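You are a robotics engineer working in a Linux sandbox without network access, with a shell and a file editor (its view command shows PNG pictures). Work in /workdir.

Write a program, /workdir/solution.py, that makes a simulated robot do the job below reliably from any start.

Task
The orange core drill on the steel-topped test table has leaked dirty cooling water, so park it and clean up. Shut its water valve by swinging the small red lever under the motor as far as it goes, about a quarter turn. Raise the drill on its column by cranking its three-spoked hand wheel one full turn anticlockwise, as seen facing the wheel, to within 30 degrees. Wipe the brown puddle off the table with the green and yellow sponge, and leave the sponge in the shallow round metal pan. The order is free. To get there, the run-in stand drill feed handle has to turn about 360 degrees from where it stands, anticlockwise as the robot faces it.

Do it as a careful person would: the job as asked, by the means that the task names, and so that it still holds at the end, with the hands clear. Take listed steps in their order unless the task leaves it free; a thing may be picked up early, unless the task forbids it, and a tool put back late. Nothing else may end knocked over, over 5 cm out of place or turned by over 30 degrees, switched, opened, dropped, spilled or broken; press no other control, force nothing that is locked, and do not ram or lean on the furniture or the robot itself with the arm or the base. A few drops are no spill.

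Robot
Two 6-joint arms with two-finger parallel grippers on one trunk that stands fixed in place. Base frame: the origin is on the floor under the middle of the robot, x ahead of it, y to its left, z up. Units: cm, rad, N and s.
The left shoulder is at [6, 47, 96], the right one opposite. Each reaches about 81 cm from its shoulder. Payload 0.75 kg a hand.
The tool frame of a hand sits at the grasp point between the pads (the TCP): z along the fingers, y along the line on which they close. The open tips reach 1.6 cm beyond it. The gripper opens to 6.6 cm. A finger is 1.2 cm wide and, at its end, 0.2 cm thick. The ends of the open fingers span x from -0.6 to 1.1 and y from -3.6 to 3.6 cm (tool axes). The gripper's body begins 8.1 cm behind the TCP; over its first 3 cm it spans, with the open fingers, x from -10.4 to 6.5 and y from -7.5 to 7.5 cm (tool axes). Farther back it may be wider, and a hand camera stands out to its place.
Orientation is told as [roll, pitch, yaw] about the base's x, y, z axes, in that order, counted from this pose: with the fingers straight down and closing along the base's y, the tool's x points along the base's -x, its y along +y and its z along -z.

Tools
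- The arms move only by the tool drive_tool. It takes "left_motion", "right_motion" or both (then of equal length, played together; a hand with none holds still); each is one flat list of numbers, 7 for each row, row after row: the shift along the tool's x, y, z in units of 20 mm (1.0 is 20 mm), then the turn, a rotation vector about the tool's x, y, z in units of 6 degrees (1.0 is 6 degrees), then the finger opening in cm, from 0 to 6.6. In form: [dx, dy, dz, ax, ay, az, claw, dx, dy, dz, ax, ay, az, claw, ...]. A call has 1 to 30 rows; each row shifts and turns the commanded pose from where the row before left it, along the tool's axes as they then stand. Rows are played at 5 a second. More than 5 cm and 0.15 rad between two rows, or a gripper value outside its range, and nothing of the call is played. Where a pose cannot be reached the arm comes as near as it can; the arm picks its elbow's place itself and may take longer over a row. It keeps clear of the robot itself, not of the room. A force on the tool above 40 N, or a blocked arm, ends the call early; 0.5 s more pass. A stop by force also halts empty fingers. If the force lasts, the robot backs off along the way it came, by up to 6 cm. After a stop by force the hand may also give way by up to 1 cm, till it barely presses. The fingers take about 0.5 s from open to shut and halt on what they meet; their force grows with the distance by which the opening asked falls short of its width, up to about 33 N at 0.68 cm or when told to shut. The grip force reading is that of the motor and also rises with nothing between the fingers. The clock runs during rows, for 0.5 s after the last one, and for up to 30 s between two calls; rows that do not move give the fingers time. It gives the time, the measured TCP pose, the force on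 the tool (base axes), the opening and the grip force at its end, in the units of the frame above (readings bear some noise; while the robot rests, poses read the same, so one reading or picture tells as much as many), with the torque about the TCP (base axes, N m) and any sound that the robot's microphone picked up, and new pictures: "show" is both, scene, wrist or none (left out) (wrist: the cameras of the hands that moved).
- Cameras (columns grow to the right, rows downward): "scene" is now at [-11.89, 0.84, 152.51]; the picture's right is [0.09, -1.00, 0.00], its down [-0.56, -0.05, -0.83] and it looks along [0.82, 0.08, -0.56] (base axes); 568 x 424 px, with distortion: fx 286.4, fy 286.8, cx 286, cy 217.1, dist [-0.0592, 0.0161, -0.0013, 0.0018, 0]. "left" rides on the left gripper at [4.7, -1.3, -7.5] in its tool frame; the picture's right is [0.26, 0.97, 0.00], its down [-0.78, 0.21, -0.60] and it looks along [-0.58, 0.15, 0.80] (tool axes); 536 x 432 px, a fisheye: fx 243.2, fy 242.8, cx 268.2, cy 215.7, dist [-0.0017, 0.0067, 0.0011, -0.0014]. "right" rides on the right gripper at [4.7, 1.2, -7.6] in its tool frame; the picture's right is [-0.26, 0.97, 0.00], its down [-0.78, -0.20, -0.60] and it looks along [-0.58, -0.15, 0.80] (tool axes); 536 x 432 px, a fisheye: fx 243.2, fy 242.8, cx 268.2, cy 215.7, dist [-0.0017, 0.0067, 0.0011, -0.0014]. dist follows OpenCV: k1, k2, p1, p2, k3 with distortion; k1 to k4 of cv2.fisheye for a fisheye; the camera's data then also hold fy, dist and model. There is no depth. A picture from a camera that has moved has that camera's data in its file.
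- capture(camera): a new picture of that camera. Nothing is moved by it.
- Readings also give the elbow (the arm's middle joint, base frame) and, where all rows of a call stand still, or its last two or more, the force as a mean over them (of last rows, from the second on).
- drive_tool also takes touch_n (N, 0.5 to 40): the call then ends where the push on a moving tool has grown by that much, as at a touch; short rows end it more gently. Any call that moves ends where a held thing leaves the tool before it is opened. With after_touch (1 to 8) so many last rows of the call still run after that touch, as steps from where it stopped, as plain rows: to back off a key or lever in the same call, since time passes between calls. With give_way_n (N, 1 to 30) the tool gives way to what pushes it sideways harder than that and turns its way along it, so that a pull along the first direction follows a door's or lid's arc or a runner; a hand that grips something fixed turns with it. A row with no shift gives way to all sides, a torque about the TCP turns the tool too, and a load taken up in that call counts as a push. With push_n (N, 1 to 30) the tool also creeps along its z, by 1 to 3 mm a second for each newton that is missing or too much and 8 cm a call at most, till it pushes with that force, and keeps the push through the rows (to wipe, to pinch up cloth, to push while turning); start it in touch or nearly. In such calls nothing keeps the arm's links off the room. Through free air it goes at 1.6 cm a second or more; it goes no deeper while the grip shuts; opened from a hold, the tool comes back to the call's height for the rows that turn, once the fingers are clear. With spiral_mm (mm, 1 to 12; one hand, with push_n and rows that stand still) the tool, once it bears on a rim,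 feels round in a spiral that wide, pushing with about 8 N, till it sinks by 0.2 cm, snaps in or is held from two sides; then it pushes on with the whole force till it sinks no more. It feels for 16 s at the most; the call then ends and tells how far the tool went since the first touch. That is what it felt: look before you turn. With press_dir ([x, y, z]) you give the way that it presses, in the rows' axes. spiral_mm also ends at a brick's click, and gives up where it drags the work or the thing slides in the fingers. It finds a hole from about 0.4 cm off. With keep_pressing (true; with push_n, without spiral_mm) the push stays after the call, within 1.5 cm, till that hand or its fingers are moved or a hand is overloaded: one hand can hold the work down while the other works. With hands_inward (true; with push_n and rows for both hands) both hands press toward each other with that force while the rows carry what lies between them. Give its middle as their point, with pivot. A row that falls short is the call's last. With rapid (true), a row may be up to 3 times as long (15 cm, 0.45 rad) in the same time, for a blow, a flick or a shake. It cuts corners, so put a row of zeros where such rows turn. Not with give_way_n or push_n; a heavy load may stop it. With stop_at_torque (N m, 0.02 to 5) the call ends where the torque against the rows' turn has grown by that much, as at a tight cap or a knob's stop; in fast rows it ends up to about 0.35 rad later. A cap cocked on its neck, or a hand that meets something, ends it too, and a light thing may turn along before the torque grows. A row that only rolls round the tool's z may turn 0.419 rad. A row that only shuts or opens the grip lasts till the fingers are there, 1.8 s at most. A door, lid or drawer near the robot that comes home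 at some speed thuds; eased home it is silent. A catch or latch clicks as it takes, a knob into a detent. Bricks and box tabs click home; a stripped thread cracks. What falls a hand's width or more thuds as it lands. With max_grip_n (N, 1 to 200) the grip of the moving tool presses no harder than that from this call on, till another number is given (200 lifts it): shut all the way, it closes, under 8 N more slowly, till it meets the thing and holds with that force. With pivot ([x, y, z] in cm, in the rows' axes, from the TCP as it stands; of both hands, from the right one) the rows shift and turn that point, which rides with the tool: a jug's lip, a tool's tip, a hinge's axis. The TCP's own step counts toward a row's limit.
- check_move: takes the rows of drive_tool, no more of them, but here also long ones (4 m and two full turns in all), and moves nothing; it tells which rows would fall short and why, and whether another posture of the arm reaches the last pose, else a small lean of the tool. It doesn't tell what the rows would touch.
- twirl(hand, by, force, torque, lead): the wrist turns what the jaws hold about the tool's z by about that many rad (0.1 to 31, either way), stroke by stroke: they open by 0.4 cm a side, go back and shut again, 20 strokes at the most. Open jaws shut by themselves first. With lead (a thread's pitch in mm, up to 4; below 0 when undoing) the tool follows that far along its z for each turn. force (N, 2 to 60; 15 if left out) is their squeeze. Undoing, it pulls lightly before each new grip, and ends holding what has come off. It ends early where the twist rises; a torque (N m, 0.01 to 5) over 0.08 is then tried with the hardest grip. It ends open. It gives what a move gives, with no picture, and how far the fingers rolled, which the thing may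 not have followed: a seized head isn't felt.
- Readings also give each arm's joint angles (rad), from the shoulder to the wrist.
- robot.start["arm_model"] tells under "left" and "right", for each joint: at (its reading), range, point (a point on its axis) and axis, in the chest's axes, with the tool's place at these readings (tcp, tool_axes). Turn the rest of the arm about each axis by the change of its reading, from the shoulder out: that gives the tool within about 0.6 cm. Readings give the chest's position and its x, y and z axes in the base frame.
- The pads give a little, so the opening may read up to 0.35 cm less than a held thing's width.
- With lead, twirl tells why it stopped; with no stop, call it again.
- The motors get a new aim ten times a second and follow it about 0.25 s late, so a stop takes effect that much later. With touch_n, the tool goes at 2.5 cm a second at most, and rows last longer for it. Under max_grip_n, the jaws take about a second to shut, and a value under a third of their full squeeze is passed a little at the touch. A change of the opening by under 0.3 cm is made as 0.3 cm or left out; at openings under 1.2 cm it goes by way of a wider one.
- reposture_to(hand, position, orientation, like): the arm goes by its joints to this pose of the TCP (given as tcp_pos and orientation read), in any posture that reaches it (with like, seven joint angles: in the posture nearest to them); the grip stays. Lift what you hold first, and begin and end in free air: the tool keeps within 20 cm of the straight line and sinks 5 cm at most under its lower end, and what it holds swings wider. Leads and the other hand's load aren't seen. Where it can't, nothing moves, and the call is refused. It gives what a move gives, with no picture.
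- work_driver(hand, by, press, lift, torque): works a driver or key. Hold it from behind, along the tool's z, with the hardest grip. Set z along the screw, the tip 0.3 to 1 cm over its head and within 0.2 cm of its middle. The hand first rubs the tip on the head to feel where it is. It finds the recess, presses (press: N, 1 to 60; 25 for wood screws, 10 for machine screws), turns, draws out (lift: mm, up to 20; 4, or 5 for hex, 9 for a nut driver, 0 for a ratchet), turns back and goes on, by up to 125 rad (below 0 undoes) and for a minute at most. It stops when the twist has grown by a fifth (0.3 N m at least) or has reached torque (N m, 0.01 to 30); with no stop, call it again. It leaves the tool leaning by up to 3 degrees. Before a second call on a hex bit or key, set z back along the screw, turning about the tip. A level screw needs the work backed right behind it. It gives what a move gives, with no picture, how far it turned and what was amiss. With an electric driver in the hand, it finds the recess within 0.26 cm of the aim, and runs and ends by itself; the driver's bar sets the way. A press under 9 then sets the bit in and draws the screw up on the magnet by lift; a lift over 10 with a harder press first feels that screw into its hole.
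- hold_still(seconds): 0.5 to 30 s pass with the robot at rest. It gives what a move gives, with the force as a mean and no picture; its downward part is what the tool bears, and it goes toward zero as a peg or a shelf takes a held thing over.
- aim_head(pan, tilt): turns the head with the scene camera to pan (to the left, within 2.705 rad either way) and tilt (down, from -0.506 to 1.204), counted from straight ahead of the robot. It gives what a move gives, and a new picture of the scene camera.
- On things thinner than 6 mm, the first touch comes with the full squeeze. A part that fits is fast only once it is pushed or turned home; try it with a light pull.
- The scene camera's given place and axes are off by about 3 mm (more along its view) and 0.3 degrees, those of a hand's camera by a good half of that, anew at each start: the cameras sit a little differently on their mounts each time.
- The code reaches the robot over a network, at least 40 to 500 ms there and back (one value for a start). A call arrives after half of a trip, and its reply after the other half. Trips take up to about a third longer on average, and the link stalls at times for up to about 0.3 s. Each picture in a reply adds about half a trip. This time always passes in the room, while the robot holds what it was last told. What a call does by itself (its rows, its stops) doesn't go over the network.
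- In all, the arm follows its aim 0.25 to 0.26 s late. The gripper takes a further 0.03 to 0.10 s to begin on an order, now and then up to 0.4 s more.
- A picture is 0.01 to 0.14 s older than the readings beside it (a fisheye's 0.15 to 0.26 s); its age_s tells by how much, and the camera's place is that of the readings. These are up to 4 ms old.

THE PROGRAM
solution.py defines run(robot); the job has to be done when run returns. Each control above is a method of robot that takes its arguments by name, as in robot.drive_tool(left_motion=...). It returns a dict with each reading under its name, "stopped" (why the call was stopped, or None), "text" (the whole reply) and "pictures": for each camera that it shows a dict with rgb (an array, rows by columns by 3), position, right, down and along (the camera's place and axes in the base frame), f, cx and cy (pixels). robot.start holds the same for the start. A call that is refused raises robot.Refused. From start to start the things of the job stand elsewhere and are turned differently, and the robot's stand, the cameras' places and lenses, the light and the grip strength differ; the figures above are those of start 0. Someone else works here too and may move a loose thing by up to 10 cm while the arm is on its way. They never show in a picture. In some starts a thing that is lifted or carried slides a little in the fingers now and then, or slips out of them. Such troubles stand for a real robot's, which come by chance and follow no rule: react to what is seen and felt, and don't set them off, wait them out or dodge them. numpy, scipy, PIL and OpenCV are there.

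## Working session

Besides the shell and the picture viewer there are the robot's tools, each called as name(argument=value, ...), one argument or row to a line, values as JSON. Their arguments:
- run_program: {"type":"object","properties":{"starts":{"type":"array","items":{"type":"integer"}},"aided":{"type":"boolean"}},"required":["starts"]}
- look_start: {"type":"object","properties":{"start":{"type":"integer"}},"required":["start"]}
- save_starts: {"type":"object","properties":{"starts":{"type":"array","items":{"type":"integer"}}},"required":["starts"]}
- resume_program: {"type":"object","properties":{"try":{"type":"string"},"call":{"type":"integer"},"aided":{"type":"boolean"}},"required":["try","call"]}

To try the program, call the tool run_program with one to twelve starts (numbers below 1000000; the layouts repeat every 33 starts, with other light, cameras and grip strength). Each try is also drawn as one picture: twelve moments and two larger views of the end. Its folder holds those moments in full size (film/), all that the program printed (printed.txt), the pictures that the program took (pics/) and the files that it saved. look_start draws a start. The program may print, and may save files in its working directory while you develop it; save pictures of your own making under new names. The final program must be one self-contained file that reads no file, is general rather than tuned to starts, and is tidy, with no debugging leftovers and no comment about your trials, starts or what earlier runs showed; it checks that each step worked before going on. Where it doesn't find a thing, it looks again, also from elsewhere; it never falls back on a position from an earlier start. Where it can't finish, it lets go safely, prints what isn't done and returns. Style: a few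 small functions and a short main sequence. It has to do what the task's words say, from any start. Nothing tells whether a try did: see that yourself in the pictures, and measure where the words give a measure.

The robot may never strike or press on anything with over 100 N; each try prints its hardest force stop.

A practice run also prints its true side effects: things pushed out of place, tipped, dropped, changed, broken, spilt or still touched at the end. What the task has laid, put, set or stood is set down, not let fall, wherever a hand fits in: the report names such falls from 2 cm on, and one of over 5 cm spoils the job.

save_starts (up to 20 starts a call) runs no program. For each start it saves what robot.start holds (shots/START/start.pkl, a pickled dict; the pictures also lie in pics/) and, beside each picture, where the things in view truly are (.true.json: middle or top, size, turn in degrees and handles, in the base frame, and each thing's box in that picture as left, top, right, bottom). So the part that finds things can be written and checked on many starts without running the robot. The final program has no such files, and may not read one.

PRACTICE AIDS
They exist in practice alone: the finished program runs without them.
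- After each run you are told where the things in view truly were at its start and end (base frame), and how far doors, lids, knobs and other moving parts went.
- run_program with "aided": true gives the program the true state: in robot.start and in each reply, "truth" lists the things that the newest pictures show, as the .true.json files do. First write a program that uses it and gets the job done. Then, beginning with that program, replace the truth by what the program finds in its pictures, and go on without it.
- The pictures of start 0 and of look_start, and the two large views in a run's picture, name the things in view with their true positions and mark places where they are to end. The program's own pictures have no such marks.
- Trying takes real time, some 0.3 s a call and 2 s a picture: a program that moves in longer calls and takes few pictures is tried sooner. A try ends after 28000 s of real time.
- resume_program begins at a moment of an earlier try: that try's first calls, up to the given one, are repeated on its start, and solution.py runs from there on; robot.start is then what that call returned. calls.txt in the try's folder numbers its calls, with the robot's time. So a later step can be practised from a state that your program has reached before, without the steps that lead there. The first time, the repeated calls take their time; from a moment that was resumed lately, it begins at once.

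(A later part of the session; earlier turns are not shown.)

```bash
cd /workdir; cat src/p1_base.py; cat src/p2_arm.py
```

```text
"""Park the core drill (wheel and valve), wipe up its leak and leave the sponge in the pan.

Units are cm, rad and N. Poses are 4x4 matrices in the bench frame: its origin is on the floor under the
hand wheel's shaft, x runs along that shaft into the bench, y to the left and z up.
"""
import cv2
import numpy as np
from scipy.ndimage import map_coordinates
from scipy.optimize import least_squares
from scipy.sparse.csgraph import dijkstra
from scipy.spatial.transform import Rotation

X, Y, Z = 0, 1, 2
DEG = np.pi / 180
inv, norm = np.linalg.inv, np.linalg.norm


class Failed(Exception):
    """A step could not be done."""


# ---------------------------------------------------------------- geometry

def turn(axis, angle):
    """Rotations about one axis, one for each angle."""
    T = np.tile(np.eye(4), np.shape(angle) + (1, 1))
    i, j = (axis + 1) % 3, (axis + 2) % 3
    T[..., i, i] = T[..., j, j] = np.cos(angle)
    T[..., j, i], T[..., i, j] = np.sin(angle), -np.sin(angle)
    return T


def xyz(x=0.0, y=0.0, z=0.0):
    return np.stack(np.broadcast_arrays(x, y, z), -1).astype(float)


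def shift(by):
    T = np.tile(np.eye(4), np.shape(by)[:-1] + (1, 1))
    T[..., :3, 3] = by
    return T


def spin(vector):
    T = np.eye(4)
    T[:3, :3] = Rotation.from_rotvec(vector).as_matrix()
    return T


def twist(T):
    """The rotation vector of a pose."""
    return Rotation.from_matrix(T[..., :3, :3]).as_rotvec()


def place(T):
    return T[..., :3, 3]


def carry(T, points):
    """Points (n, 3) given in the frames T."""
    return points @ T[..., :3, :3].swapaxes(-1, -2) + T[..., None, :3, 3]


def unit(vectors):
    return vectors / norm(vectors, axis=-1, keepdims=True)


def frame(origin, z, about_y):
    """Frames with that z axis and a y axis as near the given one as can be."""
    x = unit(np.cross(about_y, z))
    T = shift(origin + 0 * x)
    T[..., :3, :3] = np.stack(np.broadcast_arrays(x, np.cross(unit(z), x), unit(z)), -1)
    return T


def wrap(angle, period):
    return (angle + period / 2) % period - period / 2


def grid(*ranges):
    """All combinations of the values, as one flat array for each range."""
    return [g.ravel() for g in np.meshgrid(*ranges, indexing="ij")]


def between(A, B, step):
    """Poses on the straight way from A to B, about step cm apart."""
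    w = twist(inv(A) @ B)
    n = int(max(norm(place(B) - place(A)), 32 * norm(w)) / step) + 1
    return [shift((place(B) - place(A)) * s) @ A @ spin(w * s) for s in np.arange(1, n + 1) / n]


# ---------------------------------------------------------------- the bench and what stands on it

TOP = 72.0
NEAR, FAR, RIGHT, LEFT = -29.7, 32.4, -62.6, 61.4
HUB_Z, RISE = 108.5, 8.8 / (2 * np.pi)
GRIP = shift(xyz(-11.9, 0, 15.5)) @ turn(Y, -12 * DEG)
PIVOT = xyz(-1.6, -8.8, 94.2)
LEVER_OPEN, LEVER_SHUT = 10 * DEG, 90 * DEG
SPONGE = xyz(9.0, 6.0, 3.2)
PAN_RADIUS, PAN_HEIGHT = 7.0, 3.0

# Solids are boxes (x from, x to, y from, y to, z from, z to) grown by a radius.
FIXTURES = np.array([
    [NEAR, FAR, RIGHT, LEFT, 0, TOP, 0],  # table
    [0, 22, 34, 58.5, TOP, 89.5, 0],  # control box
    [-1.0, 0, 52.1, 52.1, 77.8, 77.8, 1.8],  # power switch
    [-1.0, 0, 40.4, 40.4, 77.8, 77.8, 1.8],  # volts dial
    [3, 16, 24, 32.5, TOP, 93, 0],  # socket and plug
    [24, FAR, 20, 58, TOP, 106, 0],  # back board
    [-2, 25, 10, 31, TOP, 75, 0],  # cord
    [-8, 8, -9.5, 9.5, TOP, 80, 0],  # foot of the stand
    [-3, 3, 1.5, 8.5, TOP, 155, 0],  # column
    [-3, 25, -58, -17, TOP, 82, 0],  # goggles and ear muffs
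])
CARRIAGE = np.array([
    [-4.5, 4.5, -6, 13, 99, 119, 0],  # slide and its lock
    [-3, 3, -5, 1, 110, 125, 0],  # switch
    [0, 0, -13.5, -13.5, 103, 126, 7],  # motor
    [0, 0, -13.8, -13.8, 93.3, 97, 3.3],  # neck
    [0, 0, -13.8, -13.8, 86, 91, 1.5],  # spindle
    [-8.5, -4, 0, 0, HUB_Z, HUB_Z, 1.8],  # hub
])
TRUNK = np.array([[-40, 17.5, -60.5, 60.5, 78, 83.3, 0], [-14, 6, 42, 52, 83, 91, 0],
                  [-14, 6, -52, -42, 83, 91, 0], [-30, -8, -12, 12, 83, 160, 0]])


def balls(centres, radius):
    return np.c_[np.repeat(centres, 2, axis=1), np.broadcast_to(radius, len(centres))]


def gap(points, solids):
    """The distance from each point to the nearest solid."""
    beyond = np.maximum(solids[:, 0:6:2] - points[..., None, :], points[..., None, :] - solids[:, 1:6:2])
    return (norm(np.maximum(beyond, 0), axis=-1) + np.minimum(beyond.max(-1), 0) - solids[:, 6]).min(-1)


class Bench:
    """Where the bench stands, and how far its wheel has been turned."""

    def __init__(self, pose, mount=np.eye(4)):
        self.pose, self.mount = pose, mount
        self.turned = 0.0
        self.pan = self.sponge = None

    def carriage(self, turned=None):
        return shift(xyz(z=RISE * (self.turned if turned is None else turned)))

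    def spoke(self, index, turned):
        """The frame of a spoke's grip: z outward along the spoke, y the way that raises the drill."""
        angle = 120 * DEG * index + turned
        return shift(xyz(z=HUB_Z)) @ self.carriage(turned) @ turn(X, -angle) @ GRIP

    def solids(self, turned=None, without=()):
        turned = self.turned if turned is None else turned
        found = [FIXTURES, CARRIAGE + RISE * turned * np.array([0, 0, 0, 0, 1, 1, 0])]
        along = np.array([-11.5, -9, -6.5, -4.5, -2.5, -0.5, 1.7])
        found += [balls(carry(self.spoke(i, turned), xyz(z=along)), 1.2) for i in range(3) if i not in without]
        if self.pan is not None and "pan" not in without:
            round_ = np.arange(0, 360, 18) * DEG
            found.append(balls(self.pan + xyz(PAN_RADIUS * np.cos(round_), PAN_RADIUS * np.sin(round_), 2.4), 0.7))
        if self.sponge is not None and "sponge" not in without:
            found.append(balls(carry(self.sponge, xyz(*grid([-3, 0, 3], [-1.5, 1.5]))), 1.7))
        return np.vstack(found)


# ---------------------------------------------------------------- arms

ELBOW, FOREARM, HAND = xyz(6, 0, 30), 30.0, 20.0
LOW = np.array([-175, -104, 2, -175, -105, -175]) * DEG
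HIGH = np.array([175, 70, 178, 175, 126, 175]) * DEG
STIFFNESS = np.array([190, 160, 260, 70, 120, 50]) * 100.0
LAG_UP, LAG_DOWN = np.array([[0.1, -0.5, 0.25, 0, 0, 0], [-0.15, -1.7, -0.6, 0, 0, 0]]) * DEG
SWEEP = np.array([60, 60, 45, 15, 20, 10])
ROOM = 3.5
WIDE = 6.6
TIP = shift(xyz(0.25, 0, 1.6))
BACK, REACH = shift(xyz(z=-7)), shift(xyz(z=HAND))


def links(q):
    """The frames of the upper arm, the forearm and the tool, seen from the shoulder."""
    upper = turn(Z, q[..., 0]) @ turn(Y, q[..., 1])
    fore = upper @ shift(ELBOW) @ turn(Y, q[..., 2])
    wrist = fore @ shift(xyz(z=FOREARM)) @ turn(Z, q[..., 3]) @ turn(Y, q[..., 4]) @ turn(Z, q[..., 5])
    return upper, fore, wrist @ shift(xyz(z=HAND))


def slack(q):
    """How far postures keep from the joints' ends, a stretched elbow and a straight wrist."""
    spare = np.minimum(q - LOW - np.array([0, 0, 30, 0, 0, 0]) * DEG, HIGH - q).min(-1)
    spare = np.minimum(spare, np.abs(q[..., 4]) - 8 * DEG)
    return np.nan_to_num(spare, nan=-1.0)


def hand_balls(opening, side):
    """Balls (x, y, z, radius) that cover a hand, in its tool frame."""
    z = np.array([1.1, 0, -1.3, -2.8, -4.5, -6.5])
    thick = np.minimum(0.2 + 0.5 * (1.6 - z), 4)
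    fingers = [np.c_[xyz(0.25, s * (opening + thick) / 2, z), np.maximum(thick / 2, 0.5)] for s in (-1, 1)]
    rail = [[0, y, -9.8, 2.2] for y in (-5.8, -3, 0, 3, 5.8)]
    rest = [[4.7, -1.3 * side, -8.3, 2.1], [-8, 0, -10.7, 3.0], [-4.5, 0, -12.5, 2.2],
            [0, 0, -13, 3.3], [0, 0, -16.5, 3.3], [0, 0, -20, 3.3]]
    return np.vstack(fingers + [rail, rest])


class Arm:
    """One arm: its kinematics, its clearance from the bench, and the pose that it was last told."""

    def __init__(self, robot, bench, name):
        self.robot, self.bench, self.name = robot, bench, name
        self.side = 1 if name == "left" else -1
        self.signs = np.array([-self.side, 1, 1, -self.side, 1, -self.side])
        shoulder = np.add(robot.start["chest position"], robot.start["arm_model"][name]["point"][1])
        self.shoulder = inv(bench.pose) @ shift(shoulder)
        self.claw = WIDE
        self.read(robot.start)
        self.aim, self.home = self.pose, self.q

    def read(self, reply):
        tilt = Rotation.from_euler("xyz", reply[self.name + "_orientation"]).as_rotvec()
        self.pose = inv(self.bench.pose) @ shift(reply[self.name + "_tcp_pos"]) @ spin(tilt) @ turn(Y, np.pi)
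        self.q = np.delete(reply[self.name + "_joint angles"], 2) * self.signs
        self.opening, self.stopped = reply[self.name + "_opening"], reply["stopped"]
        self.reply = reply

    def tool(self, q):
        return self.shoulder @ links(q)[2]

    def joints(self, poses, way=None):
        """Joint angles for tool poses, the wrist bent that way (1, -1 or as now); NaN where out of reach."""
        way = way or np.copysign(1, self.q[4])
        T = inv(self.shoulder) @ poses
        x, y, z = np.moveaxis(place(T) - HAND * T[..., :3, Z], -1, 0)
        upper, offset = norm(ELBOW), np.arctan2(ELBOW[X], ELBOW[Z])
        cosine = (x * x + y * y + z * z - upper ** 2 - FOREARM ** 2) / (2 * upper * FOREARM)
        bend = np.arccos(np.where(np.abs(cosine) <= 1, cosine, np.nan))
        waist = np.arctan2(y, x)
        lean = np.arctan2(np.hypot(x, y), z) - np.arctan2(FOREARM * np.sin(bend), upper + FOREARM * np.cos(bend))
        W = way * turn(Y, -lean - bend) @ turn(Z, -waist) @ T
        wrist = way * np.arccos(np.clip(way * W[..., 2, 2], -1, 1))
        return np.stack([waist, lean - offset, bend + offset, np.arctan2(W[..., 1, 2], W[..., 0, 2]),
                         wrist, np.arctan2(W[..., 2, 1], -W[..., 2, 0])], -1)

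    def straining(self, pose, force):
        """The aim that makes the soft joints push with this force while the tool is held at the pose."""
        q = self.joints(pose)
        levers = (place(self.tool(q + 1e-4 * np.eye(6))) - place(self.tool(q))) / 1e-4
        return self.tool(q + levers @ force / STIFFNESS)

    def clearance(self, q, solids, opening, beyond=2.0):
        """The room round the arm in each posture; what lies beyond that depth in the tool may touch."""
        upper, fore, tool = (self.shoulder @ T for T in links(q))
        hand = hand_balls(opening, self.side)
        hand = hand[hand[:, Z] < beyond]
        points = np.concatenate([carry(upper, xyz([0, 0, 0, 6], 0, [18, 24, 30, 30])),
                                 carry(fore, xyz(z=[5, 10, 15, 20, 25])), carry(tool, hand[:, :3])], -2)
        radii = np.r_[np.full(9, 3.8), hand[:, 3]]
        own = np.minimum(gap(carry(self.bench.pose, points), TRUNK), norm(points - place(self.shoulder), axis=-1) - 6)
        return (np.minimum(gap(points, solids), own) - radii).min(-1)

    def ease(self, paths, way=None):
        """The postures along each path of poses, and the least slack on it (below 0: cannot be followed)."""
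        q = self.joints(paths, way)
        smooth = np.abs(np.diff(q, axis=-2)).max((-1, -2), initial=0) < 60 * DEG
        return q, np.where(smooth, slack(q).min(-1), -1.0)

    def route(self, goal, solids):
        """The postures on the shortest way to the goal, among random ones, that keeps clear of the solids."""
        def room(q):
            return self.clearance(q, solids, self.claw)

        def free(a, b):
            q = np.linspace(a, b, int(np.abs(b - a) @ SWEEP / 2.5) + 2)
            wanted = [spare - 0.3 + 0.15 * norm(place(self.tool(q)) - end, axis=-1) for end, spare in ends]
            return (room(q) >= np.minimum(ROOM, np.minimum(*wanted))).all()

        ends = [(place(self.tool(q)), room(q)) for q in (self.q, goal)]
        random = np.random.default_rng(0)
        vias = self.q + random.uniform(size=(600, 1)) * (goal - self.q)
        vias += random.uniform(0.05, 0.6, (600, 1)) * random.normal(size=(600, 6))
        nodes = np.vstack([self.q, goal, vias[(slack(vias) > 0) & (room(vias) > ROOM)]])
        length = (norm((nodes[:, None] - nodes) * SWEEP, axis=-1) + 10) ** 1.2
        for _ in range(600):
            before, way = dijkstra(length, indices=1, return_predecessors=True)[1], [0]
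            if before[0] < 0:
                break
            while way[-1] != 1:
                way.append(before[way[-1]])
            blocked = [(a, b) for a, b in zip(way, way[1:]) if not free(nodes[a], nodes[b])]
            if not blocked:
                return nodes[way]
            for a, b in blocked:
                length[a, b] = length[b, a] = np.inf
        raise Failed(f"no free way for the {self.name} arm")

    def play(self, poses, claw=None, **options):
        """Drives the tool through the poses, one row each. Tells whether it ran without a stop."""
        self.claw = self.claw if claw is None else claw
        for first in range(0, len(poses), 30):
            rows = []
            for pose in poses[first:first + 30]:
                step = inv(self.aim) @ pose
                rows += [*place(step) / 2, *twist(step) / (6 * DEG), self.claw]
                self.aim = pose
            self.read(self.robot.drive_tool(**{self.name + "_motion": [float(v) for v in rows]}, **options))
            if self.stopped:
                self.aim = self.pose
                return False
        return True

    def glide(self, *goals, step=1.5, **options):
        """Straight moves from one pose to the next."""
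        legs = zip((self.aim,) + goals, goals)
        return self.play([pose for a, b in legs for pose in between(a, b, step)], **options)

    def grip(self, claw):
        self.play([self.aim] * 3, claw)

    def move(self, goal, within=0.3, step=1.2):
        """Brings the tool itself to the goal, making up for the joints' sag and friction."""
        target = self.joints(goal)
        for _ in range(6):
            off, miss = place(inv(self.pose) @ goal), target - self.q
            askew = np.abs(miss[3:]).max() > 8 * DEG
            if norm(off) < within and not askew:
                return True
            if abs(off[Z]) < within and norm(off) < 1 and not askew:
                aim = self.aim @ inv(REACH) @ spin(np.cross([0, 0, 1], off) / HAND) @ REACH
            else:
                lag = np.nan_to_num(self.joints(self.aim) - self.q)
                lag = np.where(miss > 0.2 * DEG, np.maximum(lag, LAG_UP), lag)
                aim = self.tool(target + np.where(miss < -0.2 * DEG, np.minimum(lag, LAG_DOWN), lag))
            if not norm(place(aim) - place(goal)) < 5 or not self.glide(aim, step=step):
                break
        return norm(place(goal) - place(self.pose)) < 2 * within

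    def travel(self, goal, way=None, without=()):
        """Goes through free air to a pose."""
        target = self.joints(goal, way)
        for _ in range(3):
            vias = self.route(target, self.bench.solids(without=without))
            poses = self.tool(np.vstack([np.linspace(a, b, 300) for a, b in zip(vias, vias[1:])]))
            steps = inv(poses[:-1]) @ poses[1:]
            rows = np.cumsum(np.maximum(norm(place(steps), axis=1) / 3.5, norm(twist(steps), axis=1) / 0.13))
            chosen = np.searchsorted(rows, np.linspace(0, rows[-1], int(rows[-1]) + 2)[1:])
            if self.glide(*poses[chosen + 1], step=4.5) and np.abs(self.q - target).max() < 15 * DEG:
                return
            self.aim = self.pose
        raise Failed(f"the {self.name} arm did not get where it was sent")
```

```bash
cd /workdir; cat src/p3_see.py; cat src/p4_drill.py; cat dev/devlog.py; cat dev/mk.py; cat dev/e8.py; cat dev/offline.py
```

```text
# ---------------------------------------------------------------- seeing

class View:
    """A picture with the pose of its camera, in the given frame."""

    def __init__(self, picture, base=np.eye(4), mount=np.eye(4)):
        self.picture, self.rgb = picture, picture["rgb"].astype(np.float32)
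        given = np.eye(4)
        given[:3] = np.transpose([picture[key] for key in ("right", "down", "along", "position")])
        self.pose = inv(base) @ given @ mount

    def colours(self, points):
        """The colour seen toward each point; NaN where that is outside the picture."""
        p, k = self.picture, self.picture["dist"]
        x, y, z = np.moveaxis((points - place(self.pose)) @ self.pose[:3, :3], -1, 0)
        off = np.arctan2(np.hypot(x, y), z)
        if p["model"] == "fisheye":
            scale = np.polyval([k[3], k[2], k[1], k[0], 1], off ** 2) * off / (np.hypot(x, y) + 1e-9)
            u, v = x * scale, y * scale
        else:
            x, y = x / np.maximum(z, 1e-3), y / np.maximum(z, 1e-3)
            r2 = x * x + y * y
            scale = np.polyval([k[4], k[1], k[0], 1], r2)
            u = x * scale + 2 * k[2] * x * y + k[3] * (r2 + 2 * x * x)
            v = y * scale + 2 * k[3] * x * y + k[2] * (r2 + 2 * y * y)
        at = np.where(off < 62 * DEG, [p["fy"] * v + p["cy"], p["f"] * u + p["cx"]], -9)
        return np.stack([map_coordinates(self.rgb[..., c], at, order=1, cval=np.nan) for c in range(3)], -1)


def scene_view(robot, bench):
    return View(robot.capture(camera="scene")["pictures"]["scene"], bench.pose, bench.mount)


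def hand_view(arm):
    return View(arm.robot.capture(camera=arm.name)["pictures"][arm.name], arm.bench.pose)


def table_edges():
    """Points along the free edges of the table top, and the way inward from each."""
    sides = [((NEAR, RIGHT), (NEAR, LEFT), (1, 0)), ((FAR, RIGHT), (FAR, 15), (-1, 0)),
             ((NEAR, RIGHT), (FAR, RIGHT), (0, 1)), ((NEAR, LEFT), (0, LEFT), (0, -1))]
    rows = np.array([[*p, TOP, *inward, 0] for a, b, inward in sides
                     for p in np.linspace(a, b, int(norm(np.subtract(a, b))))[2:-2]])
    return rows[:, :3], rows[:, 3:]


def rough_bench(view):
    """x, y and yaw of the bench, from the outline of its bright top seen from above."""
    edge, inward = table_edges()
    floor = xyz(*np.meshgrid(np.arange(-100, 200), np.arange(-150, 150), indexing="ij"), TOP)
    above = np.nan_to_num(np.clip(view.colours(floor).min(-1), 60, 160), nan=110)
    matches = []
    for yaw in np.arange(-80, 81, 2) * DEG:
        outline = np.zeros((151, 151), np.float32)
        for depth in (-3, -1.5, 1.5, 3):
            cells = np.round(carry(turn(Z, yaw), edge + depth * inward)).astype(int) + 75
            np.add.at(outline, (cells[:, X], cells[:, Y]), np.sign(depth))
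        match = cv2.filter2D(above, -1, outline)
        matches.append((match.max(), *floor.reshape(-1, 3)[match.argmax(), :2], yaw))
    return max(matches)[1:]


def fit_bench(picture):
    """The bench, with the error of the scene camera's mount fitted to the table's edges; None if not seen."""
    edge, inward = table_edges()
    given = View(picture).pose

    def guess(x):
        tilt = spin(x[3] * given[:3, X] + x[4] * np.cross(given[:3, X], [0, 0, 1]))
        true = shift(place(given) + xyz(z=x[5])) @ tilt @ shift(-place(given)) @ given
        return Bench(shift(xyz(*x[:2])) @ turn(Z, x[2]), inv(given) @ true)

    def misfit(x):
        bench = guess(x)
        camera = inv(bench.pose) @ given @ bench.mount
        normal = np.cross(edge - place(camera), np.cross(inward, [0, 0, 1]))
        off = (normal * (rays @ camera[:3, :3].T)).sum(1) / norm(normal, axis=1) / norm(rays, axis=1)
        return np.r_[off[sharp] * picture["f"] / 0.5, x[3:] / [0.008, 0.008, 0.6]]

    x = np.r_[rough_bench(View(picture)), 0, 0, 0]
    for reach in (3, 1.5, 1.5):
        view = View(picture, guess(x).pose, guess(x).mount)
        across = edge[:, None] + np.arange(-reach - 0.3, reach + 0.3, 0.05)[:, None] * inward[:, None]
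        light = view.colours(across).min(-1)
        rise = np.nan_to_num(light[:, 12:] - light[:, :-12])
        sharp = rise.max(1) > 35
        rays = carry(inv(view.pose), across[np.arange(len(edge)), rise.argmax(1) + 6])
        fit = least_squares(misfit, x, loss="cauchy")
        x = fit.x
    return guess(x) if (np.abs(fit.fun[:-3]) < 2).sum() > 0.4 * len(edge) else None




# ---------------------------------------------------------------- the hand wheel

FULL_TURN = 357 * DEG
BRACE = 17.0


def spoke_outline(view, spokes):
    """How plainly the picture shows both edges of a spoke, a steel rod with a black grip, in each frame."""
    along = np.arange(-10.5, 2.1, 0.5)
    radius = np.where(along > -3.3, 1.05, 0.6)[:, None]
    centres = carry(spokes, xyz(z=along))
    sight = centres - place(view.pose)
    side = unit(np.cross(spokes[..., None, :3, Z], sight))
    blur = 0.17 + 0.003 * norm(sight, axis=-1, keepdims=True)
    edges = []
    for sign in (-1, 1):
        inner, outer = (np.sqrt(view.colours(centres + sign * side * (radius + b))) for b in (-blur, blur))
        plain = np.where(along > -3.3, np.clip(11 - inner.max(-1), -1, 3) / 3, 1)
        edges.append(np.nan_to_num(np.minimum(norm(inner - outer, axis=-1) / 5, 1) * plain).mean(-1))
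    return np.minimum(*edges) + np.add(*edges) / 2


def seen_turn(view, bench, indices, doubt):
    """How far the wheel has been turned, by where these spokes' grips are seen; None if they are not."""
    angles, aside = grid(bench.turned + np.arange(-doubt, doubt, 0.5 * DEG), np.arange(-1.6, 1.7, 0.4))
    match = np.mean([spoke_outline(view, bench.spoke(i, angles) @ shift(xyz(y=aside))) for i in indices], 0)
    best = match.argmax()
    found = angles + aside / GRIP[Z, 3]
    print('   match %.2f rival %.2f'%(match[best],match[np.abs(found-found[best])>6*DEG].max()),'aside %.1f found %.1f'%(aside[best],found[best]/DEG))
    return found[best] if match[best] > 0.8 else None


def swung(wrist, spokes):
    """The poses of a hand that reaches from one wrist point to each of the spokes."""
    reach, outward = place(spokes) - wrist, spokes[..., :3, Z]
    across = reach - outward * (reach * outward).sum(-1, keepdims=True)
    z = across + outward * np.sqrt(HAND ** 2 - (across * across).sum(-1, keepdims=True))
    return frame(wrist + z, z, np.cross(outward, z))


def plan_stroke(arm):
    """The spoke, end angle, wrist point and wrist bend for a stroke that the wrist can make alone."""
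    bench, plans = arm.bench, []
    left = FULL_TURN - bench.turned
    for index, share, way in zip(*grid(range(3), [1, 0.75, 0.5, 0.25], [-1, 1])):
        angles = bench.turned + np.linspace(0, share * left / np.ceil(left / (140 * DEG)), 13)
        wrist = place(bench.carriage(angles[7])) + xyz(-24.7, 0, HUB_Z + 0.4)
        path = swung(wrist, bench.spoke(index, np.r_[angles, angles[-1] + 12 * DEG]))
        q, spare = arm.ease(np.r_[[path[0] @ BACK], path, [path[-2] @ BACK]], way)
        if spare > 0:
            room = min(arm.clearance(q[k + 1], bench.solids(angles[k], [index]), WIDE) for k in range(13))
            rightward = -place(path)[:, Y].mean() / GRIP[Z, 3]
            worth = angles[-1] - angles[0] + min(spare, 25 * DEG) + 0.3 * rightward - 0.05 * np.abs(q[0] - arm.q).max()
            plans += [(worth, index, angles[-1], wrist, way)] if room > 1 else []
    if not plans:
        raise Failed("no spoke of the hand wheel is within reach")
    return max(plans, key=lambda plan: plan[0])[1:]


def crank(arm, index, turned, until):
    """Turns the wheel by the gripped spoke: the wrist swings it round while the big joints brace."""
    bench, lead, stalls = arm.bench, 2 * DEG, 0
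    wrist = place(arm.pose @ inv(REACH))
    while turned < until - 3 * DEG and stalls < 4 and arm.opening > 0.8:
        angles = np.linspace(turned, min(turned + 24 * DEG, until), 6)[1:]
        forces = BRACE * bench.spoke(index, angles)[:, :3, Y]
        ran = arm.glide(*map(arm.straining, swung(wrist, bench.spoke(index, angles + lead)), forces), step=2.4)
        near = turned + np.arange(-30, 60, 0.5) * DEG
        now = near[norm(place(bench.spoke(index, near)) - place(arm.pose), axis=1).argmin()]
        lead = min(lead + 0.7 * (angles[-1] - now), 14 * DEG) if ran else lead
        stalls = 0 if now > turned + 2 * DEG else stalls + 1
        bench.turned = turned = now
        e=inv(bench.spoke(index, bench.turned))@arm.pose
        print('   lead %.1f turned %.1f'%(lead/DEG, bench.turned/DEG), place(e), 'dq',(arm.joints(arm.aim)-arm.q)/DEG,'|F| %.0f'%norm(arm.reply[arm.name+'_force']),place(arm.pose@inv(REACH))-wrist)
    arm.glide(shift(xyz(z=1)) @ arm.pose)


def stroke(arm):
    """Grips a spoke, cranks it as far as the wrist allows and lets go."""
    bench = arm.bench
    index, until, wrist, way = plan_stroke(arm)
    ready = swung(wrist, bench.spoke(index, bench.turned)) @ BACK
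    arm.travel(ready, way)
    arm.move(ready, 1.0)
    turned = seen_turn(hand_view(arm), bench, [index], 8 * DEG) or bench.turned
    if arm.move(swung(wrist, bench.spoke(index, turned)), 0.5):
        arm.grip(0)
        crank(arm, index, turned, until)
        arm.grip(WIDE)
    arm.glide(arm.aim @ BACK)


def raise_drill(arm):
    bench = arm.bench
    for _ in range(9):
        bench.turned = seen_turn(scene_view(arm.robot, bench), bench, range(3), 30 * DEG) or bench.turned
        if bench.turned > FULL_TURN - 12 * DEG:
            break
        stroke(arm)
    if abs(bench.turned - FULL_TURN) > 25 * DEG:
        raise Failed(f"the hand wheel has turned {bench.turned / DEG:.0f} degrees instead of 360")
import pickle, sys, builtins, time as _time
np.set_printoptions(precision=1, suppress=True, linewidth=220)
LOG, VIEWS = [], [0]
_T0 = _time.time()
_out = open('log.txt', 'w', buffering=1)
def print(*a, **k): builtins.print(*a, **k, file=_out)
say = builtins.print
def TRUTH(r):
    t = r.get('truth') or []
    return {x['name'].replace('run-in stand drill ', ''): x for x in (t['things'] if isinstance(t, dict) else t)}
def WHO(n=2):
    f = sys._getframe(n); names = []
    while f and len(names) < 5 and f.f_code.co_name != 'run':
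        names.append(f.f_code.co_name); f = f.f_back
    return '<'.join(n for n in names if n not in ('glide', 'play', 'note', 'keep'))
def facts(bench, T, who):
    tr = ''
    if ('stroke' in who or 'raise' in who) and 'feed handle' in T: tr = 'wheel %.0f' % T['feed handle']['now']
    elif 'valve' in who or 'lever' in who: tr = 'valve %s' % T.get('water valve', {}).get('now')
    elif 'sponge' in T:
        c = np.array(T['sponge']['corners']); e = max([c[1] - c[0], c[2] - c[1]], key=lambda v: norm(v[:2]))
        e = inv(bench.pose)[:3, :3] @ e
        tr = 'sp %s %.0f' % (carry(inv(bench.pose), np.array([T['sponge']['centre']]))[0], wrap(np.arctan2(e[1], e[0]), np.pi) / DEG)
    return tr
_play = Arm.play
def play(s, poses, claw=None, **kw):
    ok = _play(s, poses, claw, **kw)
    r = s.reply; who = WHO(1)
    F = inv(s.bench.pose)[:3, :3] @ r[s.name + '_force']
    LOG.append(dict(h=s.name, who=who, r={k: v for k, v in r.items() if k != 'pictures'}, aim=poses[-1], pose=s.pose, q=s.q, qaim=s.joints(poses[-1]), bench=s.bench.pose, mount=s.bench.mount, turned=s.bench.turned, claw=float(s.claw), state={k: v for k, v in vars(s.bench).items()}))
    pickle.dump(LOG, open('log.pkl', 'wb'))
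    stop = (r['stopped'] or '').replace('the force on the tool passed its limit', 'F').replace('stopped in row', 'STOP').replace('(%s hand)' % s.name, '').split('(the read')[0]
    print('%5.1f %s %-18s n%d' % (r['clock'], s.name[0], who[:18], len(poses)), place(s.pose), 'lag', place(poses[-1]) - place(s.pose), 'F', F.round().astype(int), 'op %.1f' % s.opening, (np.nan_to_num(s.q) / DEG).round().astype(int), facts(s.bench, TRUTH(r), who), stop[:70])
    return ok
Arm.play = play
def keep(robot, bench, camera, arm=None):
    r = robot.capture(camera=camera); who = WHO(2); VIEWS[0] += 1
    p = r['pictures'][camera]
    pickle.dump(dict(p=p, who=who, truth=TRUTH(r), state=dict(vars(bench)), pose=arm and arm.pose, opening=arm and arm.opening), open('view_%03d.pkl' % VIEWS[0], 'wb'))
    print('      view %d %s %s' % (VIEWS[0], camera, who), facts(bench, TRUTH(r), who))
    return p
def scene_view(robot, bench): return View(keep(robot, bench, 'scene'), bench.pose, bench.mount)
def hand_view(arm): return View(keep(arm.robot, arm.bench, arm.name, arm), arm.bench.pose)
"""mk.py main.py [run call]: builds solution.py from the parts, the dev log and a main; with run and call, embeds that moment's state."""
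import sys,glob,pickle,numpy as np
src=''.join(open(f).read() for f in sorted(glob.glob('/workdir/src/p*.py')))
if sys.argv[1]=='final':
    open('/workdir/solution.py','w').write(src.rstrip()+'\n'); sys.exit()
src+='\n'+open('/workdir/dev/devlog.py').read()
if len(sys.argv)>2:
    d=glob.glob(f'/workdir/runs/{sys.argv[2]}*')[0]
    t=float([l for l in open(d+'/calls.txt') if l.split()[0]==sys.argv[3]][0].split()[1])
    L=[e for e in pickle.load(open(d+'/log.pkl','rb')) if e['r']['clock']<=t+.051];e=L[-1]
    aims={x['h']:(x['pose'] if x['r']['stopped'] else x['aim']).tolist() for x in L}
    claws={x['h']:x.get('claw',0) for x in L}
    src+=f'''
def resumed(robot):
    import pickle
    robot.start.setdefault('arm_model',{{'left':{{'point':[0,[6,47,0]]}},'right':{{'point':[0,[6,-47,0]]}}}})
    bench=Bench(np.array({e['bench'].tolist()}),np.array({e['mount'].tolist()}));bench.turned={float(e['turned'])}
    arms=[Arm(robot,bench,n) for n in('left','right')]
    for a in arms:
        a.home=np.array([0,-.336,1.585,0,1.9,0]);a.aim=np.array({aims}.get(a.name,a.aim));a.claw={claws}.get(a.name,WIDE)
    return bench,arms
'''
if sys.argv[1]!='-': src+=open('/workdir/dev/'+sys.argv[1]).read()
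open('/workdir/solution.py','w').write(src)
def run(robot):
    bench=fit_bench(robot.start['pictures']['scene'])
    arms=[Arm(robot,bench,n) for n in('left','right')]
    arm=min(arms,key=lambda a:norm(place(a.shoulder)[:2]-[-25,0]))
    raise_drill(arm)
import sys,glob,pickle,time
sys.path.insert(0,'/workdir/dev')
import truth as TR
for f in sorted(glob.glob('/workdir/src/p*.py')): exec(open(f).read())
np.set_printoptions(precision=1,suppress=True,linewidth=200)
class Fake:
    def __init__(s,i): s.start=TR.start(i)
def setup(i,pose=None):
    T=TR.things(i);R,o=TR.frame(T);P=np.eye(4);P[:3,:3]=R;P[:3,3]=o
    b=Bench(P if pose is None else pose);r=Fake(i)
    c,yaw,_=TR.sponge(T);b.sponge=inv(P)@shift(c)@turn(Z,yaw);b.pan=carry(inv(P),np.array([T['drip pan']['centre']]))[0]*[1,1,0]+xyz(z=TOP)
    return b,[Arm(r,b,n) for n in('left','right')]
```

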